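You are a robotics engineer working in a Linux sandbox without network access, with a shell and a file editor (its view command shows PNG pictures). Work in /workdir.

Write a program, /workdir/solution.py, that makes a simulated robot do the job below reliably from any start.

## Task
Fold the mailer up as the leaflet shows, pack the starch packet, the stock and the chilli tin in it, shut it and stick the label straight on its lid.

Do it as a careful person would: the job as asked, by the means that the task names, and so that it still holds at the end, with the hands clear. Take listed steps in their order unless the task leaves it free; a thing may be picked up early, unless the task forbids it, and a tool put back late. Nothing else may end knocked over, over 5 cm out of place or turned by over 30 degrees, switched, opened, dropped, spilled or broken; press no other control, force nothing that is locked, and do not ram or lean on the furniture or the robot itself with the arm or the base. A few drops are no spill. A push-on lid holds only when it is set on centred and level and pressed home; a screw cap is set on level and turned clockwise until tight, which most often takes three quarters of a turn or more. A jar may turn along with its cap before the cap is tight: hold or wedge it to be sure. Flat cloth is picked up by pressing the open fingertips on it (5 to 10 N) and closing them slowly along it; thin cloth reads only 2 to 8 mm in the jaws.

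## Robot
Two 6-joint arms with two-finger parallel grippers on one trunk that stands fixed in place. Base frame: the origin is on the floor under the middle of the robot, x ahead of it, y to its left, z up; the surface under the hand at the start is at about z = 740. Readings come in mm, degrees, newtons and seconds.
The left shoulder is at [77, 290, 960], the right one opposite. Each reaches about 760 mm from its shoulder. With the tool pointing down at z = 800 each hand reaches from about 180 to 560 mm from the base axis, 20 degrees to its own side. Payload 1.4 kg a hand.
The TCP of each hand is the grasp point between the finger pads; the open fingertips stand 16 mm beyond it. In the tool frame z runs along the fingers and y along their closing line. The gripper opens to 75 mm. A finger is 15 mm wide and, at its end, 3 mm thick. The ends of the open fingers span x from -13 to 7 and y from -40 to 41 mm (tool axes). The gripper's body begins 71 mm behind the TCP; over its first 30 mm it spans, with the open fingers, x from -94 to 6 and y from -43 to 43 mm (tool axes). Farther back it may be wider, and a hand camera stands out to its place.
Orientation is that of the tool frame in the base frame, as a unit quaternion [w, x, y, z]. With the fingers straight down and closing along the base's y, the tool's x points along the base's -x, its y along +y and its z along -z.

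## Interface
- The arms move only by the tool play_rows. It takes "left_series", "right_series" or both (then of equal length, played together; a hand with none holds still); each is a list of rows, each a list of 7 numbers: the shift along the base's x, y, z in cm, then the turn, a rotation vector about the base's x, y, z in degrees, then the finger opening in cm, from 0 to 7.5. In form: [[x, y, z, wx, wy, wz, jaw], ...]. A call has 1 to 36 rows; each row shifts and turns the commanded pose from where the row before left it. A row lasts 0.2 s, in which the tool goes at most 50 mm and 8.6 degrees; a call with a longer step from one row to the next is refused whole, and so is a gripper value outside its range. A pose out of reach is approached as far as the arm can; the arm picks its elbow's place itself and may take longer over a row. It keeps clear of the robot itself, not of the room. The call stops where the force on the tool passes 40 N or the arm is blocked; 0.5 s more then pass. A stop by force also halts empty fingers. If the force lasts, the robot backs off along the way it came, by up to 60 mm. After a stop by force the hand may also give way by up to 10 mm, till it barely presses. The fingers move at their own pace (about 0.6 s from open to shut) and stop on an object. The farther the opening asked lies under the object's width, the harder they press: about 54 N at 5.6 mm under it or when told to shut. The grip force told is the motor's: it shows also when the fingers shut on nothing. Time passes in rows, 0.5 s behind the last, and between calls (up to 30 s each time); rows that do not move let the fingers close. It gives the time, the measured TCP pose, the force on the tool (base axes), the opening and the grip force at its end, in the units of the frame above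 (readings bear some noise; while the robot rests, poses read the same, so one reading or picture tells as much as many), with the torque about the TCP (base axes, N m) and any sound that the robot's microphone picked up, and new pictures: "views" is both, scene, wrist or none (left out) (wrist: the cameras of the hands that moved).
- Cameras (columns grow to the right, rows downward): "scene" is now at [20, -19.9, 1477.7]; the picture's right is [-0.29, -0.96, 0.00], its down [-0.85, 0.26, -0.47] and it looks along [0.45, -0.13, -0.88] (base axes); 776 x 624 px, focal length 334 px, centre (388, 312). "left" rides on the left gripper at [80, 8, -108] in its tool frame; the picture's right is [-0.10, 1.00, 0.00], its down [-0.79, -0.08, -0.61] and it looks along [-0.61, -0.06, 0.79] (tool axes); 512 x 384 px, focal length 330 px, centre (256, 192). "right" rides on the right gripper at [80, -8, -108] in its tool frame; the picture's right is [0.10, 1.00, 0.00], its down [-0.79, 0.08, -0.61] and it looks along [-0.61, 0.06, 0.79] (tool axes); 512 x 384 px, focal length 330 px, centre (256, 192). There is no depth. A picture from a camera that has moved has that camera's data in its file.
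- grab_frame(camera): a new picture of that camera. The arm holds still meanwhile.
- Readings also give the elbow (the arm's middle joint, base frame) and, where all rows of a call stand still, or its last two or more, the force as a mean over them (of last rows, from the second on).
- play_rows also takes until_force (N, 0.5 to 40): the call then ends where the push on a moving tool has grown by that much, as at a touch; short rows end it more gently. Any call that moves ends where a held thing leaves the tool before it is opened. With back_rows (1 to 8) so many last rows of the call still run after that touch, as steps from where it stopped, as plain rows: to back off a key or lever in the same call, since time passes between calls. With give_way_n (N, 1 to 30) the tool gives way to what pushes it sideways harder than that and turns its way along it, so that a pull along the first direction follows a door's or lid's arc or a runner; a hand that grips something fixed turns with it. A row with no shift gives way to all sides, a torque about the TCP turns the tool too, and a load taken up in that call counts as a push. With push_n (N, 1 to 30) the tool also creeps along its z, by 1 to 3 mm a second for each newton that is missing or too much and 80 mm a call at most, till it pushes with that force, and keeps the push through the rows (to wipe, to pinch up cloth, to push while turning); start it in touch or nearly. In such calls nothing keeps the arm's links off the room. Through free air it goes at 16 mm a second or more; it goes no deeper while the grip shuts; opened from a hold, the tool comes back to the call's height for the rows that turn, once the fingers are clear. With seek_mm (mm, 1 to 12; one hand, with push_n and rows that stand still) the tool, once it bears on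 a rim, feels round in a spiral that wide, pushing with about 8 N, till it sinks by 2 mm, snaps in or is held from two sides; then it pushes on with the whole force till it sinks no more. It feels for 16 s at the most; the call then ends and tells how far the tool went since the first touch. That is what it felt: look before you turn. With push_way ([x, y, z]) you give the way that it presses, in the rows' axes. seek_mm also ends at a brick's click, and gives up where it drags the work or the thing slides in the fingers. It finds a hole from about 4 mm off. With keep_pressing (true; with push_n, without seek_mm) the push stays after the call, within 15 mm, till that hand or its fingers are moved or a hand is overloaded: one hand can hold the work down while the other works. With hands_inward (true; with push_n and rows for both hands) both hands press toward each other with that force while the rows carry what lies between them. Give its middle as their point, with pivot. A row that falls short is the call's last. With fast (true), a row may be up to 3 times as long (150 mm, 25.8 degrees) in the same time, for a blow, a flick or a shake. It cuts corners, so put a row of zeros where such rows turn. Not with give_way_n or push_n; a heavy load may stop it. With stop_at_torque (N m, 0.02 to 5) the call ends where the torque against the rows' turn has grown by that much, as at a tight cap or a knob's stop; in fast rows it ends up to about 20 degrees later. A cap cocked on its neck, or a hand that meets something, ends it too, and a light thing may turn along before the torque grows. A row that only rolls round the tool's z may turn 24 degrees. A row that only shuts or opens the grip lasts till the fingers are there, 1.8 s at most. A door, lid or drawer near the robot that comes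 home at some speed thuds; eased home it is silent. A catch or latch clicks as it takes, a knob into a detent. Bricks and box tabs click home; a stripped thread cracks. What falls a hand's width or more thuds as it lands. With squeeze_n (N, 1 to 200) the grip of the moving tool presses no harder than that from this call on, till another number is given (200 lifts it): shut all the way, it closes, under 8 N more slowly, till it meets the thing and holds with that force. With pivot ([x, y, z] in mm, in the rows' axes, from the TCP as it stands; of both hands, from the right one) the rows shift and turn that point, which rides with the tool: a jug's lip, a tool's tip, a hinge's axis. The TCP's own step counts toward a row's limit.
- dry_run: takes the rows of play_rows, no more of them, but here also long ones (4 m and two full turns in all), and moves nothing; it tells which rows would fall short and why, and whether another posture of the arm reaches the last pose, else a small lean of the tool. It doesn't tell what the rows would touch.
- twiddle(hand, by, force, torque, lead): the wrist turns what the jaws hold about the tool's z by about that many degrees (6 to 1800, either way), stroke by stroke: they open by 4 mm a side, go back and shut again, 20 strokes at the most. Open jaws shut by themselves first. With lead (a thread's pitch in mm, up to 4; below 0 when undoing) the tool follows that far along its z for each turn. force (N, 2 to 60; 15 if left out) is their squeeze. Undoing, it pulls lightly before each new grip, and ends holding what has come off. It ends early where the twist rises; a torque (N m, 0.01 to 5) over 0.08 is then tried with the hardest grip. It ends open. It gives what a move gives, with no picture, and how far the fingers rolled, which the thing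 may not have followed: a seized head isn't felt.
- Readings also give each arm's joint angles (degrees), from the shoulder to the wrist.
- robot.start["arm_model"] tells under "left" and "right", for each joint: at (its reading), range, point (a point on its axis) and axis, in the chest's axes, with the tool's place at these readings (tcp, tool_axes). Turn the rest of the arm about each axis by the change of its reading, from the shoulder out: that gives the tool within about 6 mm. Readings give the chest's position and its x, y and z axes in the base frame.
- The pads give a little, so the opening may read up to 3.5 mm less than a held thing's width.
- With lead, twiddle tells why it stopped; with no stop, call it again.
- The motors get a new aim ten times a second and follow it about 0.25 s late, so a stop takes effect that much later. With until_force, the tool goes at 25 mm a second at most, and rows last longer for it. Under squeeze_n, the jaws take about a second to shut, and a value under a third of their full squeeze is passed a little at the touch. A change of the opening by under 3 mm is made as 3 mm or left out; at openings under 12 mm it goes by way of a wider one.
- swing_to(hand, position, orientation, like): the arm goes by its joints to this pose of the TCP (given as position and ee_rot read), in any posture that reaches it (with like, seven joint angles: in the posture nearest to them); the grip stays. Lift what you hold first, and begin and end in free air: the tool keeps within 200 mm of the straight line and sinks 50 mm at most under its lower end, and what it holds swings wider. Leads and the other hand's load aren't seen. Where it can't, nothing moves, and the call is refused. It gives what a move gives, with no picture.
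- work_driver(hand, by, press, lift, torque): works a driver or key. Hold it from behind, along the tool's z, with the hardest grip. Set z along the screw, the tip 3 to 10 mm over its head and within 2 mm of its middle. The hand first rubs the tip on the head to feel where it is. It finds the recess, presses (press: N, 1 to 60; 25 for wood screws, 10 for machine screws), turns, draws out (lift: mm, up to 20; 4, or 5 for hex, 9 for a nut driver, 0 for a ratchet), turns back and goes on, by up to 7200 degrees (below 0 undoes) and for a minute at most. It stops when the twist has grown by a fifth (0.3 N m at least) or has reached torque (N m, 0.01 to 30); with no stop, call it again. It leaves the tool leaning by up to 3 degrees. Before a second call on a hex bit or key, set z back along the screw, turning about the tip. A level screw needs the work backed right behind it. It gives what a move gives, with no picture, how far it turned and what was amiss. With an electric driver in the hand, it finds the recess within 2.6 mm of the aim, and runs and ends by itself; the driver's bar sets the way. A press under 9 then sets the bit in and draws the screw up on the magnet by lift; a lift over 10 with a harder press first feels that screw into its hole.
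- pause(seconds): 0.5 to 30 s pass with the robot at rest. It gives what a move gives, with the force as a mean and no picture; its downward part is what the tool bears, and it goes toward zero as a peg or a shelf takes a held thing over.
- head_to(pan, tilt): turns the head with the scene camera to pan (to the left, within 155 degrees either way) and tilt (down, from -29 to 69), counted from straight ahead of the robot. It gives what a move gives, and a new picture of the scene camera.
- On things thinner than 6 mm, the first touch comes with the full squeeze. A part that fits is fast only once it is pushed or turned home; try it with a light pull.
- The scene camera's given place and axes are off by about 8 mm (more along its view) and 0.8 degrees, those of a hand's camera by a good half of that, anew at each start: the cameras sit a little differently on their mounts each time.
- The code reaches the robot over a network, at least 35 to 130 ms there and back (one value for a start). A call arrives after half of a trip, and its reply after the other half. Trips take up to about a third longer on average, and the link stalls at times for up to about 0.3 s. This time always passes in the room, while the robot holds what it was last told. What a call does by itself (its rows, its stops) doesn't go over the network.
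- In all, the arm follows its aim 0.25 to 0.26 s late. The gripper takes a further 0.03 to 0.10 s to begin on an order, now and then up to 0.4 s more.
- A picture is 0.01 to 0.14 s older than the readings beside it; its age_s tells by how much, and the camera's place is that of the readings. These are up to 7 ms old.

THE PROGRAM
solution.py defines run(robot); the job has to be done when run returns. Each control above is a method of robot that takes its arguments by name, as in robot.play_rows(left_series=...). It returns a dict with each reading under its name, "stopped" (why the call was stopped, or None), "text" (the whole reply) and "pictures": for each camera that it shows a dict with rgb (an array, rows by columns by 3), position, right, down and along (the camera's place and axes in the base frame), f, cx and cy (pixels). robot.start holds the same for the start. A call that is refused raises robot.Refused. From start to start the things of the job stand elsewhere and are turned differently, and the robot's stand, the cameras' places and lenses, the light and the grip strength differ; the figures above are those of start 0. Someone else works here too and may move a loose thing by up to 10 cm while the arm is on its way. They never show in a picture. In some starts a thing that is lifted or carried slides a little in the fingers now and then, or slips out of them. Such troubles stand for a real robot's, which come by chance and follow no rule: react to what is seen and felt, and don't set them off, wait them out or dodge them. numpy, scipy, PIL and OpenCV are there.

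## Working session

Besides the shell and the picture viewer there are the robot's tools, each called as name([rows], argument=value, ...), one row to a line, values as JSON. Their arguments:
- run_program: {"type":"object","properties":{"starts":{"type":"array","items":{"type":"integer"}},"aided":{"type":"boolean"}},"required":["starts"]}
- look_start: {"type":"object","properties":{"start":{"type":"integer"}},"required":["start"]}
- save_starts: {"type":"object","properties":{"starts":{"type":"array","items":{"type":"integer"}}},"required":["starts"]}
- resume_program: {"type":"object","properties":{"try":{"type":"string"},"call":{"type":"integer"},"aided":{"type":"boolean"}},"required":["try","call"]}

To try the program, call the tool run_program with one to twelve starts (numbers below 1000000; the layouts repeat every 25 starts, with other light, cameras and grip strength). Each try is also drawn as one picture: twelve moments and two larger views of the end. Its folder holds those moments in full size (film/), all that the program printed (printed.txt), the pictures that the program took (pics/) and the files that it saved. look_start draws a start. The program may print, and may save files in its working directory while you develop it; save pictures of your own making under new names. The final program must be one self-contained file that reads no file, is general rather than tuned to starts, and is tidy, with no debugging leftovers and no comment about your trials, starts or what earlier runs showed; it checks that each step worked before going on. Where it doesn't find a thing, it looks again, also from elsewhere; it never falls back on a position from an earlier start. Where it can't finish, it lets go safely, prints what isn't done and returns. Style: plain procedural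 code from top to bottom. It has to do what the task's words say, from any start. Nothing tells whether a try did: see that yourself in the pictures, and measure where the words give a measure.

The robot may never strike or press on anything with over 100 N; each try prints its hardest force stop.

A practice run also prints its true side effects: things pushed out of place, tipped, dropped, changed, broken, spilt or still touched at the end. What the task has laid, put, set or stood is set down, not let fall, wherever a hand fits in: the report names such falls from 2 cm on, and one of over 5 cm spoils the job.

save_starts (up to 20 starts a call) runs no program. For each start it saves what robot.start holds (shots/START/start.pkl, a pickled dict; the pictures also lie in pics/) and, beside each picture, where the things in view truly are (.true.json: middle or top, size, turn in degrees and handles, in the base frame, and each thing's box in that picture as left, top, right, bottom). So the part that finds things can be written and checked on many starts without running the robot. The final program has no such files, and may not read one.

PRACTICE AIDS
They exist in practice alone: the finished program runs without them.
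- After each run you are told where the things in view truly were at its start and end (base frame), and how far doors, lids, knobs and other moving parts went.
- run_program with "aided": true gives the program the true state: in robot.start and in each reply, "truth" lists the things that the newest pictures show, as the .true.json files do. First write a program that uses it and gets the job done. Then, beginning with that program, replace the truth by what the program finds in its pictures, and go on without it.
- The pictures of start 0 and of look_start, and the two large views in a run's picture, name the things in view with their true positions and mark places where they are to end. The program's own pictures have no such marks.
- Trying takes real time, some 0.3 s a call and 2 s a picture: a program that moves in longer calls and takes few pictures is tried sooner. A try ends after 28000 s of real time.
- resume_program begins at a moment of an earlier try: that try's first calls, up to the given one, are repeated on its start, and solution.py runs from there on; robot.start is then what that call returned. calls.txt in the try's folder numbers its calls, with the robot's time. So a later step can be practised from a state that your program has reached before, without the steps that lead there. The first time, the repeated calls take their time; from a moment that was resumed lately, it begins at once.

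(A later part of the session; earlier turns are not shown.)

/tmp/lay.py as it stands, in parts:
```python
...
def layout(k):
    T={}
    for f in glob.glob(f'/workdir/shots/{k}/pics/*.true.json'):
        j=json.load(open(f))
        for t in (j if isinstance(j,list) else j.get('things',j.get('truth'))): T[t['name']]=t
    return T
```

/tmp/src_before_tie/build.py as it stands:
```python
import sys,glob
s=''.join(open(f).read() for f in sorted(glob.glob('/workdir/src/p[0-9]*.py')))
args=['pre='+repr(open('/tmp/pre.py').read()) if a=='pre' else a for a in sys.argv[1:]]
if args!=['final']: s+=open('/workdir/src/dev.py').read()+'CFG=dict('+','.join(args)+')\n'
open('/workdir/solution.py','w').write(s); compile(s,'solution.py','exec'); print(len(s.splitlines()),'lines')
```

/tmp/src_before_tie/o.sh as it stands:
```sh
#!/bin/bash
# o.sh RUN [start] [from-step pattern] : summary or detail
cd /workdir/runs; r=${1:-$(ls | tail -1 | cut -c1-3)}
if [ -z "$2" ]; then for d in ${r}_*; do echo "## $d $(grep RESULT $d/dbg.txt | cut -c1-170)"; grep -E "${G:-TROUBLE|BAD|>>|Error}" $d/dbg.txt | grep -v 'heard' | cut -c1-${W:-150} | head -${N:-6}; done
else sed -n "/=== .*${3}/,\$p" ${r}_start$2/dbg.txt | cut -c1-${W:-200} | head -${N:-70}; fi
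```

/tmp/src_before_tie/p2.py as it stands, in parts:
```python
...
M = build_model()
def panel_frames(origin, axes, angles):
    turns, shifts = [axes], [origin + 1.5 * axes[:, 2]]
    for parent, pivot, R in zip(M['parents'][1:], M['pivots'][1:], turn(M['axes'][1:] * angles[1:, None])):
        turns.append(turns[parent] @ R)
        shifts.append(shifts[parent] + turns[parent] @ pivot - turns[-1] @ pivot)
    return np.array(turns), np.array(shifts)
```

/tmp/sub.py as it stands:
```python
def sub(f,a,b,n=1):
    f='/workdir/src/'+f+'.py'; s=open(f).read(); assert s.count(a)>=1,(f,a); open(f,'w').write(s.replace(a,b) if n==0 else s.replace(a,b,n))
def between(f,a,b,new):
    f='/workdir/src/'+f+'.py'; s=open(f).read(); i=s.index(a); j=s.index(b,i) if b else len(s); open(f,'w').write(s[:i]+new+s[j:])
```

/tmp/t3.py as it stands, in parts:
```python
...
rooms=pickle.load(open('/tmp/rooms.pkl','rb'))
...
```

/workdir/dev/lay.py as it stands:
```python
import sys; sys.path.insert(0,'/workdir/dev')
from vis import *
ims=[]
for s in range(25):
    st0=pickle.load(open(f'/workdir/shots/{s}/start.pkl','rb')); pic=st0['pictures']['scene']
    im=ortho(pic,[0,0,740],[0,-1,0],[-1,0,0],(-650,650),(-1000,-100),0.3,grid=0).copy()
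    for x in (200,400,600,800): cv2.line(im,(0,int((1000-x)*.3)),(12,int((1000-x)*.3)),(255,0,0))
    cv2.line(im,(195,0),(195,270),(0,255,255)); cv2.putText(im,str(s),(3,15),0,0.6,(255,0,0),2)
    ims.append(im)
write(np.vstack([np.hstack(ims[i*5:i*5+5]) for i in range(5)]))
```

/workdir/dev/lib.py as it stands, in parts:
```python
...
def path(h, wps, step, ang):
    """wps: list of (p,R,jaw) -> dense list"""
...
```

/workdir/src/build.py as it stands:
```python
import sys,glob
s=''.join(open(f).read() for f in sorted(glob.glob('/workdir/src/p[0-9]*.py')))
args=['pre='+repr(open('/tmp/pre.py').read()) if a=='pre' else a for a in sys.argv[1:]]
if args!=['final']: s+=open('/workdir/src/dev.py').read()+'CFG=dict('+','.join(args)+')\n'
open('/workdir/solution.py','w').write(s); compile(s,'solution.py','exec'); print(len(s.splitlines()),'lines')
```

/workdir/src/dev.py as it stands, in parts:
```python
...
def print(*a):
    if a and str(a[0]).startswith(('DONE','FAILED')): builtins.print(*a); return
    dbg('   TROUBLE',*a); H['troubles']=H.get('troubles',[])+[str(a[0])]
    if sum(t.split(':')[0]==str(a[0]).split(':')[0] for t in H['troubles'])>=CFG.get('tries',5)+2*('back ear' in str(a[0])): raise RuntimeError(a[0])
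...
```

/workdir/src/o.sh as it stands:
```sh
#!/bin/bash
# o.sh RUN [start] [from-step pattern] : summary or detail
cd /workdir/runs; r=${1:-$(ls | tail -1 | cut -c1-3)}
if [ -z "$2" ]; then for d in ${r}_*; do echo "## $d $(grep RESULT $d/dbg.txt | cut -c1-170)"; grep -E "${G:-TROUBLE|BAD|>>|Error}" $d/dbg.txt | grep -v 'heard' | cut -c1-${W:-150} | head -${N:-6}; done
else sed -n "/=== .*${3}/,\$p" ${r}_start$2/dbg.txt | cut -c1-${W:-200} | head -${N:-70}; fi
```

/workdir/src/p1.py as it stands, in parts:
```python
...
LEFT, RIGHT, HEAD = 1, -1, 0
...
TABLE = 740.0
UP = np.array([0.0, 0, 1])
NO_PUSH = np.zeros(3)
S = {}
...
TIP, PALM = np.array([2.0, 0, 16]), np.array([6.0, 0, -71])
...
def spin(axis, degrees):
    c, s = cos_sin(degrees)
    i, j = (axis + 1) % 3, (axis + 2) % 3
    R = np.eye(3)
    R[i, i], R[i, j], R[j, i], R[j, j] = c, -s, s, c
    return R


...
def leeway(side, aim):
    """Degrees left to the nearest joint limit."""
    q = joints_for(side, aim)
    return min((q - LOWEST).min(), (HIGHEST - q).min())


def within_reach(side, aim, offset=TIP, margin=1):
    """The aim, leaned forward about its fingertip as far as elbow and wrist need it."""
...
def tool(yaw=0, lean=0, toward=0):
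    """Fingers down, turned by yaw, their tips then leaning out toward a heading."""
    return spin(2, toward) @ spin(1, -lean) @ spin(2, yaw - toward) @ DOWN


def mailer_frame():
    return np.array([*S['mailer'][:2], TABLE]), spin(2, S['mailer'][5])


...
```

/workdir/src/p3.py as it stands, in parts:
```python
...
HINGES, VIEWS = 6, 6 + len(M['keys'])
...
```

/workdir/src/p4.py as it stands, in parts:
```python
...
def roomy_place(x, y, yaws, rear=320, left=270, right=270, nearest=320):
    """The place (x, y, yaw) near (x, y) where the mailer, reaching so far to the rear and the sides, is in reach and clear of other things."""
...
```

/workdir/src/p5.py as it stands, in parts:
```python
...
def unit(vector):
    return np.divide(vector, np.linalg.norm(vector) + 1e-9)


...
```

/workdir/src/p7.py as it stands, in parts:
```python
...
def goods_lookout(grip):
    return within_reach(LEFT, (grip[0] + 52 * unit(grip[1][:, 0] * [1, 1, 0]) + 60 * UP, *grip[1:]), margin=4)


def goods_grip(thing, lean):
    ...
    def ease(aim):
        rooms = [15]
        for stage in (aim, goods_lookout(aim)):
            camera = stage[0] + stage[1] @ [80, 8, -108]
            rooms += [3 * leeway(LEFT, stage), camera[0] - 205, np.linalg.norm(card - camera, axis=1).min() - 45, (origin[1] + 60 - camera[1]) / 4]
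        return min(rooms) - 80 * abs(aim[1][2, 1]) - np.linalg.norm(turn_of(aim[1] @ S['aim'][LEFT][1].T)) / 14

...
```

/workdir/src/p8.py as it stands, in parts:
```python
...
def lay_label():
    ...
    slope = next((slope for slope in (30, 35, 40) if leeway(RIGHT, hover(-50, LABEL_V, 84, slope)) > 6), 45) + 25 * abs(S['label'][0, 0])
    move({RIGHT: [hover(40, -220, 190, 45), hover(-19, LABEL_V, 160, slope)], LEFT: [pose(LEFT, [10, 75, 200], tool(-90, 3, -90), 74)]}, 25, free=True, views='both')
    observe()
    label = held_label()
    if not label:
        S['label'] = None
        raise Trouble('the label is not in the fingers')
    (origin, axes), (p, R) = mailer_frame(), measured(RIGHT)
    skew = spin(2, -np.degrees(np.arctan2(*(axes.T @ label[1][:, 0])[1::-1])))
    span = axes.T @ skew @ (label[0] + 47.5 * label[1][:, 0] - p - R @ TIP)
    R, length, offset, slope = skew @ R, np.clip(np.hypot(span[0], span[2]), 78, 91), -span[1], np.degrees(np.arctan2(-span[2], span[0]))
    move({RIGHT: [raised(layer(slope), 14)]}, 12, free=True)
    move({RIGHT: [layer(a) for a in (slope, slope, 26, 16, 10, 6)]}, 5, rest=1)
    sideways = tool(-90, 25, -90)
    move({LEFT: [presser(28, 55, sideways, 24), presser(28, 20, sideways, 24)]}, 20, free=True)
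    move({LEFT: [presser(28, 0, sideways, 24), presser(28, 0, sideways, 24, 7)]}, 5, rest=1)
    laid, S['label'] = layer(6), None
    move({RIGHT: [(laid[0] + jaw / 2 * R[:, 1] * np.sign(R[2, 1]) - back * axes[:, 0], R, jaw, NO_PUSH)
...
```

```bash
cd /workdir; cat src/p1.py; cat src/p4.py
```

```text
"""Folds the mailer, packs it, shuts it and labels it.

Lengths are in mm, angles in degrees, forces in N. The mailer's frame has its origin on the table under the middle
of the base, u toward the lid, v to the left and z up. Hand poses are written for the left hand in that frame and are
mirrored for the right one. An aim is (TCP, tool axes, jaw opening, force that the fingertips are to exert).
"""
import re
from contextlib import suppress

import cv2
import numpy as np
from scipy.optimize import least_squares
from scipy.spatial.transform import Rotation

LEFT, RIGHT, HEAD = 1, -1, 0
HANDS = (LEFT, RIGHT)
NAME = {LEFT: 'left', RIGHT: 'right', HEAD: 'scene'}
TABLE = 740.0
UP = np.array([0.0, 0, 1])
NO_PUSH = np.zeros(3)
S = {}


class Trouble(Exception):
    """A step did not go as planned."""


def require(condition, complaint):
    if not condition:
        raise Trouble(complaint)


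# ---------------------------------------------------------------- arms

DOWN = np.diag([-1.0, 1.0, -1.0])
MIRROR = np.diag([1.0, -1.0, 1.0])
TIP, PALM = np.array([2.0, 0, 16]), np.array([6.0, 0, -71])
LINKS = np.array([[20.1, 0, 0], [0, 0, 263.8], [-60.1, 0, 244.9], [0, 0, 73.8], [0, 0, 0], [43.9, 0, 166.3]])
LOWEST = np.array([-146.0, -86, 40, -88, 4, -118])  # with a straighter elbow the arm shakes
HIGHEST = np.array([171.0, 116, 173, 86, 176, 118])
STIFFNESS = np.array([80.0, 72, 65, 13, 13, 10])  # N m per radian
DEAD_BAND = np.array([0.18, 0.62, 0.4, 0.25, 0.3, 0.3])


def cos_sin(degrees):
    return np.cos(np.radians(degrees)), np.sin(np.radians(degrees))


def turn(vector):
    return Rotation.from_rotvec(vector, degrees=True).as_matrix()


def turn_of(R):
    return Rotation.from_matrix(R).as_rotvec(degrees=True)


def spin(axis, degrees):
    c, s = cos_sin(degrees)
    i, j = (axis + 1) % 3, (axis + 2) % 3
    R = np.eye(3)
    R[i, i], R[i, j], R[j, i], R[j, j] = c, -s, s, c
    return R


def forward(side, q):
    """TCP and tool axes at these joint angles, with a point on each joint's axis and that axis."""
    p, R, points, axes = np.array([60.0, side * 300, 959.8]), np.eye(3), [], []
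    for angle, axis, sign, link in zip(q - [0, 0, 0, 0, 90, 0], (2, 1, 1, 1, 0, 2), (-side, 1, 1, 1, -side, -side), LINKS):
        points.append(p)
        axes.append(sign * R[:, axis])
        R = R @ spin(axis, sign * angle)
        p = p + R @ link
    return p, R, np.array(points), np.array(axes)


def inverse(side, p, R):
    wrist = p - R @ LINKS[5] - [60, side * 300, 959.8]
    heading = np.degrees(np.arctan2(wrist[1], wrist[0]))
    local = spin(2, -heading) @ R
    pitch = np.degrees(np.arctan2(local[0, 2], local[2, 2])) % 360
    swing = np.degrees(np.arcsin(np.clip(local[1, 2], -1, 1)))
    rest = spin(0, swing) @ spin(1, -pitch) @ local
    roll = np.degrees(np.arctan2(rest[1, 0], rest[0, 0]))
    c, s = cos_sin(pitch)
    out, up = np.hypot(wrist[0], wrist[1]) - 20.1 - 73.8 * s, wrist[2] - 73.8 * c
    upper, lower = 263.8, np.hypot(60.1, 244.9)
    bend = np.arccos(np.clip((out ** 2 + up ** 2 - upper ** 2 - lower ** 2) / (2 * upper * lower), -1, 1))
    shoulder = np.degrees(np.arctan2(out, up) - np.arctan2(lower * np.sin(bend), upper + lower * np.cos(bend)))
    elbow = np.degrees(bend + np.arctan2(60.1, 244.9))
    return np.array([-side * heading, shoulder, elbow, pitch - shoulder - elbow, 90 + side * swing, -side * roll])


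def read_pose(side):
    w, x, y, z = S['reply'][NAME[side] + '_ee_rot']
    return np.array(S['reply'][NAME[side] + '_position'], float), Rotation.from_quat([x, y, z, w]).as_matrix()


def opening(side):
    return S['reply'][NAME[side] + '_width']


def true_pose(side, q, errors):
    """Where a hand is at these joint readings, given the errors of the joints (6), the camera's mount (6) and the shoulder's place (3)."""
    p, R = forward(side, q + errors[:6])[:2]
    return p + errors[12:], R


def joints_for(side, aim):
    """The joint readings at which the hand is truly at the aim."""
    return inverse(side, aim[0] - S['errors'][side][12:], aim[1]) - S['errors'][side][:6]


def measured(side):
    return true_pose(side, inverse(side, *read_pose(side)), S['errors'][side])


def leeway(side, aim):
    """Degrees left to the nearest joint limit."""
    q = joints_for(side, aim)
    return min((q - LOWEST).min(), (HIGHEST - q).min())


def within_reach(side, aim, offset=TIP, margin=1):
    """The aim, leaned forward about its fingertip as far as elbow and wrist need it."""
    R, tip, axis = aim[1], aim[0] + aim[1] @ offset, mailer_frame()[1][:, 1]
    for _ in range(30):
        q = joints_for(side, (tip - R @ offset, R))
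        excess = max(LOWEST[2] + 2 * margin - q[2], q[3] + margin - HIGHEST[3])
        if excess <= 0:
            break
        R = turn(-min(2, 0.3 + excess / 3) * axis) @ R
    return tip - R @ offset, R, *aim[2:]


def tip_error(side):
    (p, R), aim = measured(side), S['aim'][side]
    return p + R @ TIP - aim[0] - aim[1] @ TIP


def rebase(side, jaw):
    S['command'][side] = read_pose(side)
    S['aim'][side] = (*measured(side), jaw, NO_PUSH)
    S['lead'][side] = np.zeros(6)


def trim(side):
    """In free air, takes what the hand lacks of its aim into the next command."""
    (p, R), wanted, command = read_pose(side), forward(side, np.clip(joints_for(side, S['aim'][side]), LOWEST, HIGHEST)), S['command'][side]
    S['command'][side] = command[0] + p - wanted[0], R @ wanted[1].T @ command[1]


def between(start, aims, speed):
    dense = []
    for aim in aims:
        (p, R, jaw, push), rotation = start, turn_of(aim[1] @ start[1].T)
        count = np.ceil(max(np.linalg.norm(aim[0] - p) / speed, np.linalg.norm(rotation) / min(7.0, 1 + speed / 2),
                            np.linalg.norm(aim[3] - push) / max(2.0, speed / 5), 1e-3))
        for share in np.arange(1, count + 1) / count:
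            dense.append((p + share * (aim[0] - p), turn(share * rotation) @ R, jaw + share * (aim[2] - jaw), push + share * (aim[3] - push)))
        start = aim
    return dense


def row_to(side, aim, contact):
    """The next row; it leads the soft joints by their dead band and by what the push bends them."""
    aim = within_reach(side, aim)
    q = joints_for(side, aim)
    S['lead'][side] = np.clip(S['lead'][side] + 2 * (q - joints_for(side, S['aim'][side])), -DEAD_BAND, DEAD_BAND)
    p, R, points, axes = forward(side, q)
    torque = np.cross(axes, (p + R @ contact - points) / 1000) @ aim[3]
    p, R = forward(side, np.clip(q + S['lead'][side] + np.degrees(torque / STIFFNESS), LOWEST, HIGHEST))[:2]
    shift, rotation = p - S['command'][side][0], turn_of(R @ S['command'][side][1].T)
    shift, rotation = shift / max(1, np.linalg.norm(shift) / 49), rotation / max(1, np.linalg.norm(rotation) / 8.5)
    S['command'][side] = S['command'][side][0] + shift, turn(rotation) @ S['command'][side][1]
    S['aim'][side] = aim
    return [*map(float, shift / 10), *map(float, rotation), float(np.clip(aim[2] / 10, 0, 7.5))]


def move(paths, speed=35, rest=0, free=False, views='none', contact=TIP, **options):
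    """Moves the hands through their lists of aims at so many mm a row. free: they end in free air."""
    dense = {side: between(S['aim'][side], aims, speed) for side, aims in paths.items()}
    done, count, short_rows = 0, max(map(len, dense.values())) + rest, 0
    while done < count:
        batch, commands, rows = range(done, min(count, done + 36)), [dict(S['command'])], {side: [] for side in dense}
        for i in batch:
            for side, aims in dense.items():
                rows[side].append(row_to(side, aims[min(i, len(aims) - 1)], contact))
            commands.append(dict(S['command']))
        reply = S['reply'] = S['robot'].play_rows(**{NAME[side] + '_series': rows[side] for side in rows}, **options, views=views if batch.stop == count else 'none')
        S['clicks'] += str(reply.get('heard')).count('click')
        done, stopped = batch.stop, reply['stopped'] or ''
        short = {side: text for side in HANDS for key, text in reply.items() if key.startswith(NAME[side] + ' hand out of reach')}
        if 'left the tool' in stopped:  # card also jumps in the jaws; the callers check what they hold
            done = batch.start + int(re.search(r'\d+', stopped).group())
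            count = max(count, done + 2)
            for side in HANDS:
                S['command'][side] = read_pose(side)
                dense.setdefault(side, [S['aim'][side]])
        elif stopped or short:
            row, lack = (float(re.search(pattern, ' '.join(short.values()) + ' row 0 by 99').group(1)) for pattern in (r'row (\d+)', r'by (\d+)'))
            short_rows += 1
            if stopped or lack > 15 or short_rows > 4:
                for side in HANDS if stopped else paths:
                    rebase(side, 0 if S['aim'][side][2] == 0 and reply[NAME[side] + '_finger_force'] > 5 else opening(side))
                raise Trouble(stopped or 'a pose is out of reach')
            done, S['command'] = batch.start + int(row), commands[int(row)]  # a row that falls a little short only ends the call
            count = max(count, done + (views != 'none' and not reply['pictures']))
            for side in short:
                S['command'][side] = commands[int(row) - 1][side] if S['aim'][side][3].any() else read_pose(side)
    for side in paths if free else ():
        trim(side)


def tool(yaw=0, lean=0, toward=0):
    """Fingers down, turned by yaw, their tips then leaning out toward a heading."""
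    return spin(2, toward) @ spin(1, -lean) @ spin(2, yaw - toward) @ DOWN


def mailer_frame():
    return np.array([*S['mailer'][:2], TABLE]), spin(2, S['mailer'][5])


def pose(side, point, R, jaw, finger=0, push=NO_PUSH, frame=None):
    """The aim that puts a fingertip (finger 1 or -1; 0: midway) at the point."""
    origin, axes = frame or mailer_frame()
    flip = MIRROR if side == RIGHT else np.eye(3)
    R, tip, offset = axes @ flip @ R @ flip, origin + axes @ flip @ point, TIP + [0, side * finger * jaw / 2, 0]
    return within_reach(side, (tip - R @ offset, R, jaw, axes @ flip @ push), offset, 4)


def pressing(aim, force):
    return (*aim[:3], -force * UP)


def backed(aim, distance, jaw=None):
    return aim[0] - distance * aim[1][:, 2], aim[1], aim[2] if jaw is None else jaw, NO_PUSH


def raised(aim, height):
    return aim[0] + height * UP, aim[1], aim[2], NO_PUSH


def swung(aim, point, vector, force=0):
    """The aim turned about a point; point and rotation vector are in the mailer's frame."""
    origin, axes = mailer_frame()
    centre, R = origin + axes @ point, turn(axes @ vector)
    return centre + R @ (aim[0] - centre), R @ aim[1], aim[2], -force * UP


def rise(side, height=130):
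    aim = S['aim'][side]
    return [raised(aim, 0), raised(aim, max(0, TABLE + height - aim[0][2]))]


# ---------------------------------------------------------------- keeping track of the mailer

NUDGE = {HEAD: [1.5, 1.5, 2.5, 0.15, 0.15, 0.15], LEFT: [1.5, 1.5, 1.5, 0.45, 0.45, 0.45], RIGHT: [1.5, 1.5, 1.5, 0.45, 0.45, 0.45]}


def slot(panel):
    return HINGES + M['keys'].index(panel)


def angle(panel):
    return S['mailer'][slot(panel)]


def scan_crease(views, x, mean, spread, entry):
    """x with the best angle for one crease."""
    trials = [x + (value - x[entry]) * np.eye(len(x))[entry] for value in mean[entry] + np.arange(-2.5, 2.51, 6 / spread[entry]) * spread[entry]]
    return max(trials, key=lambda trial: agreement(views, trial, 'broad') - 0.5 * ((trial[entry] - mean[entry]) / spread[entry]) ** 2)


def fit_mailer(views, start, shift, expect):
    """Fits the mailer from a place that is right to about shift; expect gives (angle, spread) for the creases that moved."""
    mean = np.r_[start[:2], TABLE, 0, 0, start[5:VIEWS], np.zeros(6 * len(views))]
    spread = np.concatenate([[shift, shift, 0.5, 0.4, 0.4, shift / 3], np.full(VIEWS - HINGES, 2.5), *[NUDGE[view['camera']] for view in views]])
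    spread[HINGES] = 1e-3
    fixed = {panel: (90, 1) for side in S['locked'] for panel in ['front', 'back', ('front ear', side), ('back ear', side)] + side_panels(side)}
    for panel, (value, width) in {**fixed, **expect}.items():
        mean[slot(panel)], spread[slot(panel)] = value, width
    x = best_fit(views, search(views, mean, np.minimum(spread, 20), 5000, 4), mean, spread)[0]
    for entry in HINGES + np.nonzero(spread[HINGES:VIEWS] > 9)[0]:
        x = scan_crease(views, x, mean, spread, entry)
    return refine(views, x, mean, spread, (2, 1.5, 1.2, 1))[0]


def observe(*outcomes, shift=6, in_hand=False):
    """Finds the mailer in the newest pictures, in the one of these outcomes that fits best. Returns how far it has moved."""
    views, outcomes = [edge_view(view) for view in fresh_views()], outcomes or [{}]

    def best(starts, shift):
        return max((fit_mailer(views, start, shift, expect) for start in starts for expect in outcomes), key=lambda x: agreement(views, x))

    x = best([S['mailer']], shift)
    if not in_hand and supported_share(views, x) < 0.58:
        centre = np.r_[S['mailer'][:6], x[HINGES:VIEWS], np.zeros(6 * len(views))]
        x = best([x] + sweep_table(views, centre, (126, 126), np.arange(-36, 37, 3), 2), 6)
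        require(supported_share(views, x) > 0.45, 'the mailer is not to be seen')
    moved = np.linalg.norm(x[:2] - S['mailer'][:2])
    S['mailer'] = x[:VIEWS]
    return moved


def park(side):
    place = np.clip(place_of(S['mailer']), [340, -150, -20], [440, 150, 20])
    return pose(side, [-50, 215, 180], tool(0, 10, -90), 50, frame=frame_at(place))


def look(*outcomes, shift=6):
    """Takes the hands that do not hold the mailer up to where their cameras see it, and finds it."""
    move({side: rise(side) + [park(side)] for side in HANDS if side not in S['holds']}, free=True, views='both')
    return observe(*outcomes, shift=shift)


def find_blank():
    """Finds the flat blank in the head's picture."""
    for tilt in (60, 52, 66):
        S['reply'] = S['robot'].head_to(pan=0, tilt=tilt)
        view = plain_view(HEAD)
        columns, rows = project(view, np.mgrid[320:600:8, -150:150:8, TABLE:TABLE + 1].reshape(3, -1).T).astype(int).T
        S['warm'][HEAD] = np.median(tones(view['rgb'])[1][rows, columns])
        views, spread = [edge_view(view)], np.r_[40, 40, 0.01, 0.01, 0.01, 8, np.full(VIEWS - HINGES, 0.01), HEAD_SPREAD]
        guesses = sweep_table(views, np.r_[380, 0, TABLE, np.zeros(VIEWS + 3)], (140, 270), np.arange(-80, 81, 2.5), 4)
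        x = max((refine(views, guess, guess, spread)[0] for guess in guesses), key=lambda x: agreement(views, x))
        if supported_share(views, x) > 0.55:
            S['mailer'] = x[:VIEWS]
            return view
    raise Trouble('the blank is not to be seen')


def calibrate(scene):
    """Shows the flat blank to each hand's camera from several sides to learn where the hands truly are."""
    sights, tips = [sight_blank(scene, HEAD_SPREAD)], {side: [] for side in HANDS}
    frame = np.array([np.clip(S['mailer'][0], 360, 410), np.clip(S['mailer'][1], -110, 110), TABLE]), np.eye(3)
    stations = [([0, 140, 170], tool(0, 10)), ([-40, 130, 115], tool(80, 8, -90)), ([0, 160, 135], spin(0, -50) @ tool(0, 22)),
                ([0, 160, 130], tool(-90, 45, -90)), ([-50, 175, 105], tool(-90, 35)), ([-20, 175, 110], tool(0, 15, -60))]
    for count, (point, R) in enumerate(stations):
        move({side: [pose(side, point, R, 75, frame=frame)] for side in HANDS}, rest=1, free=True, views='wrist')
        for view in fresh_views():
            S['warm'].setdefault(view['camera'], np.percentile(tones(view['rgb'])[1], 70))
            sights.append(sight_blank(view, np.repeat([7, 2] if count else [13, 3], 3)))
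            pixels = fingertips(view)
            if pixels is not None:
                tips[view['camera']].append((view, pixels))
        sights = [sight for sight in sights if sight]
        solve_errors(sights, tips)
    return all(sum(sight['view']['camera'] == side for sight in sights) >= 4 for side in HANDS)


def map_room(scene):
    """Distance to the nearest other thing for each 4 mm cell of the table; below zero inside one."""
    scene['position'], scene['axes'] = true_camera(scene, S['errors'][HEAD])
    cells = np.moveaxis(np.mgrid[0:1000:4, -700:700:4, TABLE:TABLE + 1][..., 0], 0, -1)
    taken = cv2.remap(foreign_mask(scene['rgb'], S['warm'][HEAD]), project(scene, cells).astype(np.float32), None, cv2.INTER_NEAREST)
    taken[:76] = 0
    S['room'] = 4 * (cv2.distanceTransform(1 - taken, cv2.DIST_L2, 5) - cv2.distanceTransform(taken, cv2.DIST_L2, 5))


def roomy_place(x, y, yaws, rear=320, left=270, right=270, nearest=320):
    """The place (x, y, yaw) near (x, y) where the mailer, reaching so far to the rear and the sides, is in reach and clear of other things."""
    def spots(u, v):
        return places[:, :1] + c * u - s * v, places[:, 1:2] + s * u + c * v

    places = np.stack(np.meshgrid(np.arange(nearest, 460, 5), np.arange(-200, 201, 5), yaws), -1).reshape(-1, 3)
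    c, s = cos_sin(places[:, 2:])
    xs, ys = spots(*np.clip(M['points'][M['cut']][::3, :2], [-270, -right], [rear, left]).T)
    clear = S['room'][(xs / 4).astype(int), ((ys + 700) / 4).astype(int)].min(1)
    xs, ys = spots(92, np.array([140, -140]))
    reach = np.hypot(xs - 60, ys - [300, -300]).max(1)
    cost = 10 * np.maximum(0, 20 - clear) ** 2 + 100 * np.maximum(0, 8 - clear) ** 2 + 3 * np.maximum(0, reach - 500) ** 2
    return places[(cost + (places[:, 0] - x) ** 2 + 0.6 * (places[:, 1] - y) ** 2 + 25 * places[:, 2] ** 2).argmin()].astype(float)


def survey():
    table = np.array([0, 0, TABLE]), np.eye(3)
    move({side: rise(side, 230) + [pose(side, [290, 395, 250], tool(0, 10), 75, frame=table)] for side in HANDS}, free=True)
    S['errors'] = all_errors(np.zeros(45))
    scene = find_blank()
    require(calibrate(scene), "the hands' cameras do not find the blank")
    require(look() < 6, 'the blank has been moved')
    map_room(scene)
```

```bash
cd /workdir; python3 src/build.py >/dev/null; time python3 /tmp/t3.py; cat /tmp/lay.py; python3 - <<'E'
import sys; sys.path.insert(0,'/tmp')
from lay import *
for k in range(25):
    T=layout(k)
    print(k, ' '.join(f"{n[:5]} {T[n]['centre'][0]:.0f},{T[n]['centre'][1]:.0f},{T[n]['yaw']:.0f}" for n in T if 'centre' in T[n]))
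E
```

```text
 0 [ 380 -110] 32/8,31/8,10/22 | hd -79 tl  0 lw 36, 36 cl 328 | hd -79 tl  0 lw 44, 35 cl 314 | hd  90 tl  0 lw  7, -6 cl 148
 1 [370 -25] 26/40,26/42,10/49 | hd 103 tl  0 lw 33, 24 cl 137 | hd 103 tl  0 lw 31, 21 cl 178 | hd  60 tl  0 lw 46, 41 cl 254
 2 [370 -25] 26/40,26/42,10/49 | hd  83 tl  0 lw 35, 27 cl  25 | hd  83 tl  0 lw 11,  8 cl  98 | hd  30 tl  0 lw 58, 50 cl 215
 3 [370 -25] 26/40,26/42,10/49 | hd  88 tl  0 lw 52, 44 cl 163 | hd  88 tl  0 lw 25, 24 cl 173 | hd  30 tl  0 lw 61, 51 cl 350
 4 [360 -55] 26/32,26/33,10/45 | hd  75 tl  0 lw 35, 26 cl  45 | hd  75 tl  0 lw 33, 23 cl  42 | hd  30 tl  0 lw 46, 39 cl 220
 5 [ 385 -110] 33/8,32/8,10/20 | hd -69 tl  0 lw 48, 48 cl 316 | hd -69 tl  0 lw 52, 44 cl 328 | hd  60 tl  0 lw 37, 28 cl 149
 6 [370 -25] 26/40,26/42,10/49 | hd  82 tl  0 lw 49, 41 cl 105 | hd  82 tl  0 lw 19, 17 cl 124 | hd  30 tl  0 lw 61, 52 cl 291
 7 [370 -25] 26/40,26/42,10/49 | hd 100 tl  0 lw 25, 15 cl  67 | hd 100 tl  0 lw 25, 17 cl 105 | hd  60 tl  0 lw 38, 35 cl 202
 8 [370 -25] 26/40,26/42,10/49 | hd  89 tl  0 lw 46, 38 cl 150 | hd  89 tl  0 lw 43, 35 cl 111 | hd  90 tl  0 lw 34, 33 cl 233
 9 [370 -25] 26/40,26/42,10/49 | hd  72 tl  0 lw 54, 53 cl 150 | hd  72 tl  0 lw 55, 44 cl  85 | hd  60 tl  0 lw 48, 42 cl 272
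10 [370 -25] 26/40,26/42,10/49 | hd  82 tl  0 lw 39, 31 cl  38 | hd  82 tl  0 lw 12,  9 cl  97 | hd  30 tl  0 lw 59, 50 cl 228
11 [370 -30] 26/39,26/40,10/48 | hd  91 tl  0 lw 22, 12 cl  82 | hd -89 tl  0 lw 21, 13 cl 306 | hd  90 tl  0 lw 26, 23 cl 142
12 [370 -25] 26/40,26/42,10/49 | hd 111 tl  0 lw 31, 22 cl 172 | hd 111 tl  0 lw 30, 22 cl 209 | hd  90 tl  0 lw 39, 38 cl 234
13 [370 -25] 26/40,26/42,10/49 | hd  89 tl  0 lw 35, 34 cl 193 | hd  93 tl -9 lw  9,  9 cl 223 | hd  30 tl  0 lw 53, 49 cl 344
14 [370 -25] 26/40,26/42,10/49 | hd  85 tl  0 lw 56, 46 cl 169 | hd  85 tl  0 lw 27, 28 cl 171 | hd  30 tl  0 lw 61, 53 cl 359
15 [368 -25] 26/40,26/42,10/49 | hd 112 tl  0 lw 15,  8 cl 119 | hd 112 tl  0 lw 17,  9 cl 191 | hd  30 tl  0 lw 48, 41 cl 259
16 [370 -25] 26/40,26/42,10/49 | hd  88 tl  0 lw 28, 20 cl  19 | hd  88 tl  0 lw 28, 18 cl  73 | hd  30 tl  0 lw 45, 39 cl 217
17 [368 -25] 26/40,26/42,10/49 | hd  88 tl  0 lw 43, 33 cl 105 | hd  88 tl  0 lw 39, 32 cl  90 | hd  60 tl  0 lw 41, 36 cl 241
18 [368 -25] 26/40,26/42,10/49 | hd  98 tl  0 lw 23, 14 cl  48 | hd  98 tl  0 lw 23, 12 cl 120 | hd  30 tl  0 lw 47, 40 cl 232
19 [370 -25] 26/40,26/42,10/49 | hd 105 tl  0 lw 33, 26 cl 173 | hd 105 tl  0 lw 11,  9 cl 223 | hd  30 tl  0 lw 57, 48 cl 329
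20 [370 -25] 26/40,26/42,10/49 | hd  80 tl  0 lw 44, 34 cl 112 | hd  80 tl  0 lw 40, 32 cl  34 | hd  90 tl  0 lw 33, 35 cl 182
21 [370 -25] 26/40,26/42,10/49 | hd  86 tl  0 lw 57, 49 cl 176 | hd  86 tl  0 lw 51, 40 cl 149 | hd  90 tl  0 lw 47, 45 cl 251
22 [368 -25] 26/40,26/42,10/49 | hd -82 tl  0 lw 26, 17 cl 311 | hd  98 tl  0 lw 18, 11 cl  89 | hd  60 tl  0 lw 40, 39 cl 156
23 [370 -25] 26/40,26/42,10/49 | hd  90 tl  0 lw 47, 39 cl 139 | hd  90 tl  0 lw 37, 30 cl 144 | hd  60 tl  0 lw 50, 44 cl 274
24 [370 -25] 26/40,26/42,10/49 | hd  89 tl  0 lw 38, 29 cl  74 | hd  89 tl  0 lw 32, 23 cl 101 | hd  30 tl  0 lw 49, 41 cl 274
import json,glob
def layout(k):
    T={}
    for f in glob.glob(f'/workdir/shots/{k}/pics/*.true.json'):
        j=json.load(open(f))
        for t in (j if isinstance(j,list) else j.get('things',j.get('truth'))): T[t['name']]=t
    return T
real	0m1.081s
user	0m0.959s
sys	0m0.104s
Traceback (most recent call last):
  File "<stdin>", line 5, in <module>
  File "<stdin>", line 5, in <genexpr>
KeyError: 'yaw'
```

```bash
cd /workdir; python3 - <<'E'
import sys; sys.path.insert(0,'/tmp')
from lay import *
print(list(layout(0).keys()))
for k in range(25):
    T=layout(k)
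    print(k, ' '.join(f"{n[:5]} {T[n]['centre'][0]:.0f},{T[n]['centre'][1]:.0f},{T[n].get('yaw',0):.0f}" for n in T if 'centre' in T[n] and n[:4] in('star','stoc','chil','tray')))
E
ls runs/095_start201* | head; N=14 W=170 src/o.sh 095 211 "pack" | sed -E 's/ (sta|sto|chi)\[[^]]*\]//g'
```

```text
['mailer', 'starch packet', 'mailer inside', 'stock', 'chilli tin', 'label', 'mailer front wall', 'mailer left inner wall', 'mailer left wall top', 'white goods tray', 'mailer right front ear', 'mailer left outer wall', 'mailer left back ear', 'mailer right outer wall', 'mailer left front ear', 'mailer right wall top']
0 starc 336,230,-79 stock 425,241,-79 chill 246,218,-82
1 starc 416,452,-77 stock 504,468,-77 chill 327,436,-80
2 starc 488,336,-97 stock 575,320,-97 chill 398,352,-100
3 starc 449,480,-92 stock 538,472,-92 chill 359,489,-95
4 starc 442,284,-105 stock 526,256,-105 chill 356,313,-108
5 starc 394,234,-69 stock 478,262,-69 chill 307,206,-72
6 starc 478,420,-98 stock 566,402,-98 chill 389,438,-101
7 starc 406,382,-80 stock 495,393,-80 chill 316,370,-83
8 starc 358,434,-91 stock 446,428,-91 chill 267,441,-94
9 starc 410,423,-108 stock 493,391,-108 chill 325,456,-111
10 starc 488,351,-98 stock 575,333,-98 chill 399,369,-101
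11 starc 366,317,-89 stock 455,314,-89 chill 275,320,-92
12 starc 370,480,-69 stock 455,507,-69 chill 284,452,-72
13 starc 507,504,-91 stock 596,498,-91 chill 416,511,-94
14 starc 448,485,-95 stock 537,473,-95 chill 358,498,-98
15 starc 442,412,-68 stock 527,440,-68 chill 356,382,-71
16 starc 443,329,-92 stock 532,322,-92 chill 353,337,-95
17 starc 403,409,-92 stock 491,401,-92 chill 312,417,-95
18 starc 446,361,-82 stock 535,369,-82 chill 356,354,-85
19 starc 446,482,-75 stock 533,501,-75 chill 357,463,-78
20 starc 381,365,-100 stock 467,344,-100 chill 292,386,-103
21 starc 390,477,-94 stock 478,465,-94 chill 299,488,-97
22 starc 425,324,-82 stock 514,332,-82 chill 334,316,-85
23 starc 423,454,-90 stock 512,449,-90 chill 332,460,-93
24 starc 444,391,-91 stock 532,385,-91 chill 353,397,-94
calls.txt
dbg.txt
film
film.png
log.pkl
marks.pkl
pics
printed.txt
solution.py
=== pack the starch packet: call 193 t=535.4
#194 pack:1370 L[-32 292 152]e[0 0 2]F[3 -2 0]w72 M[-1 -1 0]
#195 close_in/seek:1303 L[-124 421 240]e[-1 -1 0]F[0 -1 -1]w72 M[-1 -1 0]
#196 pack/close_in:1315 L[7 406 87]e[1 7 19]F[-2 -4 15]w72 M[-1 -1 0]
#197 pack:1373 L[17 423 53]e[17 62 23]F[-10 -4 33]w72 M[-1 -1 0]
#198 pack:1375 L[13 442 50]e[14 92 42]F[0 0 1]w72 M[-1 -1 0]
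   STOPPED stopped in row 4 (left hand): the force on the tool passed its limit at 41 N (the readings are from after the stop); the commanded pose is now the measured one
   TROUBLE pack the starch packet: stopped in row 4 (left hand): the force on the tool passed its limit at 41 N (the readings are from after the stop); the commanded pose
#199 recover/withdraw:787 L[15 433 105]e[5 -11 -4]F[1 0 -3]w72 M[-1 -1 0]
#200 recover/withdraw:789 L[15 434 149]e[5 -11 -5]F[0 0 -2]w72 M[-1 -1 0]
#201 recover/withdraw:789 R[-53 -211 180]e[0 0 0]F[0 0 0]w50 M[-1 -1 0]
#202 recover/look:658 L[-41 204 176]e[7 -12 -4]F[0 0 0]w49 R[-49 -213 180]e[0 0 0]F[-2 1 0]w50 M[-1 -1 0]
   see q=0.73 at [371. -24.   1.] err[ 1.7  0.6 -0.2] LI+8 1.2s
#203 pack:1370 L[-32 292 150]e[1 2 0]F[2 -2 0]w72 M[-2 -1 0]
```

```bash
cd /workdir; cat > /tmp/t4.py <<'E'
exec(open('/tmp/t3.py').read().split('for k in range(25)')[0])
for k in (0,2,4,5,7,10,11,13,15,16,18,19,20,22):
    T=layout(k); S['mailer'][:2]=368,-25
    if k in rooms: S['room']=rooms[k]; S['mailer'][:2]=roomy_place(368,-25,[0],rear=80,left=245,right=185)[:2]
    turns, shifts = panel_frames(*mailer_frame(), S['mailer'][HINGES:]); card = np.einsum('nij,nj->ni', turns[M['panel']], M['points']) + shifts[M['panel']]
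    s=f'{k:2d} '
    for n in ('starch packet','stock'):
        c=np.array(T[n]['centre'])
        for h in (T[n]['yaw']+180,T[n]['yaw']):
            R=spin(2,h)@tool(0,26)
            g=within_reach(LEFT, ([*c[:2], TABLE + 8] - R @ TIP, R, 72, NO_PUSH), margin=4)
            lo=within_reach(LEFT, (g[0] + 20 * unit(g[1][:, 0] * [1, 1, 0]) + 60 * UP, *g[1:]), margin=4)
            cl=[np.linalg.norm(card-(x[0]+x[1]@[80,8,-108]),axis=1).min() for x in (g,lo)]
            s+=f" | hd{h:4.0f} tl{np.degrees(np.arcsin(g[1][2,1])):3.0f} lw{leeway(LEFT,g):3.0f},{leeway(LEFT,lo):3.0f} cl{cl[0]:4.0f},{cl[1]:4.0f}"
    print(s)
E
python3 /tmp/t4.py
```

```text
 0  | hd 101 tl  0 lw -7,-10 cl 104, 101 | hd -79 tl  0 lw 36, 40 cl 328, 345 | hd 101 tl  0 lw -0, -3 cl  74,  42 | hd -79 tl  0 lw 44, 41 cl 314, 331
 2  | hd  83 tl  0 lw 35, 32 cl  87,  55 | hd -97 tl  0 lw 10,  7 cl 328, 344 | hd  83 tl  0 lw 11, 10 cl 132, 108 | hd -97 tl  5 lw  9, 10 cl 339, 351
 4  | hd  75 tl  0 lw 35, 32 cl  73,  51 | hd-105 tl  0 lw  8,  5 cl 298, 314 | hd  75 tl  0 lw 33, 26 cl  73,  47 | hd-105 tl  0 lw 12, 10 cl 299, 313
 5  | hd 111 tl  0 lw-13,-15 cl  75,  45 | hd -69 tl  0 lw 48, 50 cl 316, 333 | hd 111 tl  0 lw -6, -8 cl 114,  92 | hd -69 tl  0 lw 52, 46 cl 328, 344
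 7  | hd 100 tl  0 lw 25, 21 cl 127,  99 | hd -80 tl  0 lw 18, 14 cl 370, 388 | hd 100 tl  0 lw 25, 22 cl 151, 127 | hd -80 tl  0 lw 20, 18 cl 380, 397
10  | hd  82 tl  0 lw 39, 36 cl 100,  69 | hd -98 tl  0 lw  7,  4 cl 342, 359 | hd  82 tl  0 lw 12,  9 cl 136, 112 | hd -98 tl  6 lw 10,  8 cl 351, 363
11  | hd  91 tl  0 lw 22, 18 cl 105,  90 | hd -89 tl  0 lw 18, 14 cl 316, 333 | hd  91 tl  0 lw 23, 19 cl  67,  33 | hd -89 tl  0 lw 21, 18 cl 306, 322
13  | hd  89 tl  0 lw 35, 32 cl 249, 224 | hd -91 tl  4 lw -5, -9 cl 494, 510 | hd  89 tl -9 lw  9,  9 cl 272, 248 | hd -91 tl 23 lw -3, -6 cl 501, 516
15  | hd 112 tl  0 lw 15, 12 cl 164, 141 | hd -68 tl  0 lw 28, 25 cl 393, 410 | hd 112 tl  0 lw 17,  9 cl 225, 207 | hd -68 tl  0 lw 24, 18 cl 422, 437
16  | hd  88 tl  0 lw 28, 25 cl  76,  46 | hd -92 tl  0 lw 15, 12 cl 315, 332 | hd  88 tl  0 lw 28, 21 cl 106,  82 | hd -92 tl  0 lw 18, 13 cl 325, 340
18  | hd  98 tl  0 lw 23, 19 cl 106,  77 | hd -82 tl  0 lw 21, 18 cl 347, 364 | hd  98 tl  0 lw 23, 15 cl 154, 133 | hd -82 tl  0 lw 23, 15 cl 365, 380
19  | hd 105 tl  0 lw 33, 30 cl 225, 201 | hd -75 tl  0 lw 11,  8 cl 465, 483 | hd 105 tl  0 lw 11, 10 cl 268, 246 | hd -75 tl  4 lw  9,  9 cl 488, 504
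20  | hd  80 tl  0 lw 44, 40 cl 142, 126 | hd-100 tl  0 lw -2, -5 cl 349, 366 | hd  80 tl  0 lw 40, 37 cl  92,  63 | hd-100 tl  0 lw  5,  2 cl 331, 348
22  | hd  98 tl  0 lw 16, 13 cl  71,  39 | hd -82 tl  0 lw 26, 23 cl 311, 328 | hd  98 tl  0 lw 18, 15 cl 116,  95 | hd -82 tl  0 lw 27, 24 cl 325, 340
```

```bash
cd /workdir; python3 - <<'E'
import sys; sys.path.insert(0,'/tmp')
from sub import *
sub('p7',"grip[0] + 52 * unit(","grip[0] + 20 * unit(")
sub('p7',"rooms += [3 * leeway(LEFT, stage), camera[0] - 205, np.linalg.norm(card - camera, axis=1).min() - 45, (origin[1] + 60 - camera[1]) / 4]",
 "rooms += [6 * (leeway(LEFT, stage) - 3), camera[0] - 205, 2 * (np.linalg.norm(card - camera, axis=1).min() - 35), (origin[1] + 60 - camera[1]) / 4]")
sub('p8',"    skew = spin(2, -np.degrees(np.arctan2(*(axes.T @ label[1][:, 0])[1::-1])))\n",
"    twist = np.degrees(np.arctan2(*(axes.T @ label[1][:, 0])[1::-1]))\n    skew = spin(2, np.clip(twist / 2, -3.5, 3.5) - twist)  # a curled label looks more askew than it is\n")
E
python3 src/build.py >/dev/null; python3 /tmp/t3.py; grep -n "roomy_place(368" src/*.py; cat /tmp/h3.py
```

```text
 0 [ 380 -110] 32/8,31/8,10/22 | hd -79 tl  0 lw 36, 40 cl 328 | hd -79 tl  0 lw 44, 41 cl 314 | hd  90 tl  0 lw  7,  2 cl 149
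 1 [370 -25] 26/40,26/42,10/49 | hd 103 tl  0 lw 33, 29 cl 168 | hd 103 tl  0 lw 31, 23 cl 202 | hd  30 tl  0 lw 46, 46 cl 317
 2 [370 -25] 26/40,26/42,10/49 | hd  83 tl  0 lw 35, 32 cl  55 | hd  83 tl  0 lw 11, 10 cl 108 | hd  30 tl  0 lw 58, 51 cl 215
 3 [370 -25] 26/40,26/42,10/49 | hd  88 tl  0 lw 52, 45 cl 195 | hd  88 tl  0 lw 25, 21 cl 203 | hd  30 tl  0 lw 61, 51 cl 350
 4 [360 -55] 26/32,26/33,10/45 | hd  75 tl  0 lw 35, 32 cl  51 | hd  75 tl  0 lw 33, 26 cl  47 | hd  30 tl  0 lw 46, 46 cl 220
 5 [ 385 -110] 33/8,32/8,10/20 | hd -69 tl  0 lw 48, 50 cl 316 | hd -69 tl  0 lw 52, 46 cl 328 | hd  60 tl  0 lw 37, 35 cl 149
 6 [370 -25] 26/40,26/42,10/49 | hd  82 tl  0 lw 49, 42 cl 137 | hd  82 tl  0 lw 19, 15 cl 150 | hd  30 tl  0 lw 61, 51 cl 291
 7 [370 -25] 26/40,26/42,10/49 | hd 100 tl  0 lw 25, 21 cl  99 | hd 100 tl  0 lw 25, 22 cl 127 | hd  60 tl  0 lw 38, 39 cl 212
 8 [370 -25] 26/40,26/42,10/49 | hd  89 tl  0 lw 46, 45 cl 176 | hd  89 tl  0 lw 43, 40 cl 143 | hd  90 tl  0 lw 34, 37 cl 261
 9 [370 -25] 26/40,26/42,10/49 | hd  72 tl  0 lw 54, 56 cl 169 | hd  72 tl  0 lw 55, 45 cl 115 | hd  30 tl  0 lw 48, 48 cl 337
10 [370 -25] 26/40,26/42,10/49 | hd  82 tl  0 lw 39, 36 cl  69 | hd  82 tl  0 lw 12,  9 cl 112 | hd  30 tl  0 lw 59, 51 cl 228
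11 [370 -30] 26/39,26/40,10/48 | hd  91 tl  0 lw 22, 18 cl  90 | hd  91 tl  0 lw 23, 19 cl  33 | hd  90 tl  0 lw 26, 31 cl 152
12 [370 -25] 26/40,26/42,10/49 | hd 111 tl  0 lw 31, 28 cl 203 | hd 111 tl  0 lw 30, 27 cl 234 | hd  60 tl  0 lw 39, 40 cl 298
13 [370 -25] 26/40,26/42,10/49 | hd  89 tl  0 lw 35, 32 cl 224 | hd  93 tl -9 lw  9, 10 cl 248 | hd  30 tl  0 lw 53, 45 cl 346
14 [370 -25] 26/40,26/42,10/49 | hd  85 tl  0 lw 56, 47 cl 201 | hd  85 tl  0 lw 27, 24 cl 201 | hd  30 tl  0 lw 61, 51 cl 359
15 [368 -25] 26/40,26/42,10/49 | hd 112 tl  0 lw 15, 12 cl 141 | hd 112 tl  0 lw 17,  9 cl 207 | hd  30 tl  0 lw 48, 48 cl 259
16 [370 -25] 26/40,26/42,10/49 | hd  88 tl  0 lw 28, 25 cl  46 | hd  88 tl  0 lw 28, 21 cl  82 | hd  30 tl  0 lw 45, 45 cl 217
17 [368 -25] 26/40,26/42,10/49 | hd  88 tl  0 lw 43, 39 cl 134 | hd  88 tl  0 lw 39, 35 cl 121 | hd  60 tl  0 lw 41, 42 cl 257
18 [368 -25] 26/40,26/42,10/49 | hd  98 tl  0 lw 23, 19 cl  77 | hd  98 tl  0 lw 23, 15 cl 133 | hd  30 tl  0 lw 47, 47 cl 232
19 [370 -25] 26/40,26/42,10/49 | hd 105 tl  0 lw 33, 30 cl 201 | hd 105 tl  0 lw 11, 10 cl 246 | hd  30 tl  0 lw 57, 52 cl 329
20 [370 -25] 26/40,26/42,10/49 | hd  80 tl  0 lw 44, 40 cl 126 | hd  80 tl  0 lw 40, 37 cl  63 | hd  60 tl  0 lw 33, 35 cl 233
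21 [370 -25] 26/40,26/42,10/49 | hd  86 tl  0 lw 57, 53 cl 205 | hd  86 tl  0 lw 51, 41 cl 181 | hd  60 tl  0 lw 47, 47 cl 327
22 [368 -25] 26/40,26/42,10/49 | hd  98 tl  0 lw 16, 13 cl  39 | hd  98 tl  0 lw 18, 15 cl  95 | hd  30 tl  0 lw 40, 41 cl 201
23 [370 -25] 26/40,26/42,10/49 | hd  90 tl  0 lw 47, 44 cl 170 | hd  90 tl  0 lw 37, 32 cl 173 | hd  30 tl  0 lw 51, 50 cl 339
24 [370 -25] 26/40,26/42,10/49 | hd  89 tl  0 lw 38, 34 cl 106 | hd  89 tl  0 lw 32, 25 cl 125 | hd  30 tl  0 lw 49, 48 cl 274
src/p6.py:175:        carry([LEFT], roomy_place(368, -25, [0], rear=80, left=245, right=185))
src/p8.py:58:    carry([RIGHT], roomy_place(368, 0, [0], rear=65, left=116, right=116))
import sys; sys.path.insert(0,'/workdir/src')
from off import *
ims=[]
for d in sorted(glob.glob(f'/workdir/runs/{sys.argv[1]}_*')):
    P=pickle.load(open(d+'/log.pkl','rb')); L=P['log']; g=P['gauge']
    for i,e in enumerate(L):
        if 'observe' in e and e['where'].startswith('lay_label') and e['observe']['S']['label'] is not None:
            S.update(e['observe']['S']); S['reply']=e['r']; S['mailer']=e['observe']['x']
            view,(p,R)=plain_view(LEFT),measured(RIGHT); im=view['rgb'].copy(); A=mailer_frame()[1]
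            axes = R @ S['label'] @ spin(1, 4); ex=p + R @ TIP + 36 * axes[:, 0], axes
            for c in patches(white(view)): cv2.polylines(im,[c],True,(255,255,0),1)
            def draw(f,col): cv2.polylines(im,[cv2.convexHull(project(view,f[0]+LABEL@f[1].T).astype(np.int32))],True,col,1)
            draw(ex,(0,0,255)); f=held_label()
            hd=lambda a: np.degrees(np.arctan2(*(A.T@a[:,0])[1::-1])).round(1)
            s=f"{d[-3:]} nom {hd(axes)} "
            if f: draw(f,(255,0,0)); s+=f"fit {hd(f[1])} {axes.T@(f[0]-ex[0])} {turn_of(axes.T@f[1])} true"
            for x in L[i:i+9]:
                T={t['name']:t for t in x['r'].get('truth',[])}
                if 'mailer' in T: m=T['mailer']['yaw']
                if 'label' in T: s+=f" {T['label']['yaw']-m:.0f}/{T['label']['tilt']}"
            print(s)
            cv2.putText(im,d[-3:],(2,375),0,.6,(255,0,255),2); ims.append(im[90:,100:450])
write(grid(ims,4))
```

```bash
cd /workdir; sed -i 's/rear=80, left=245, right=185/rear=80, left=225, right=185/' src/p6.py; python3 /tmp/t3.py >/dev/null; python3 src/build.py override=False tries=4
```

```text
1880 lines
```

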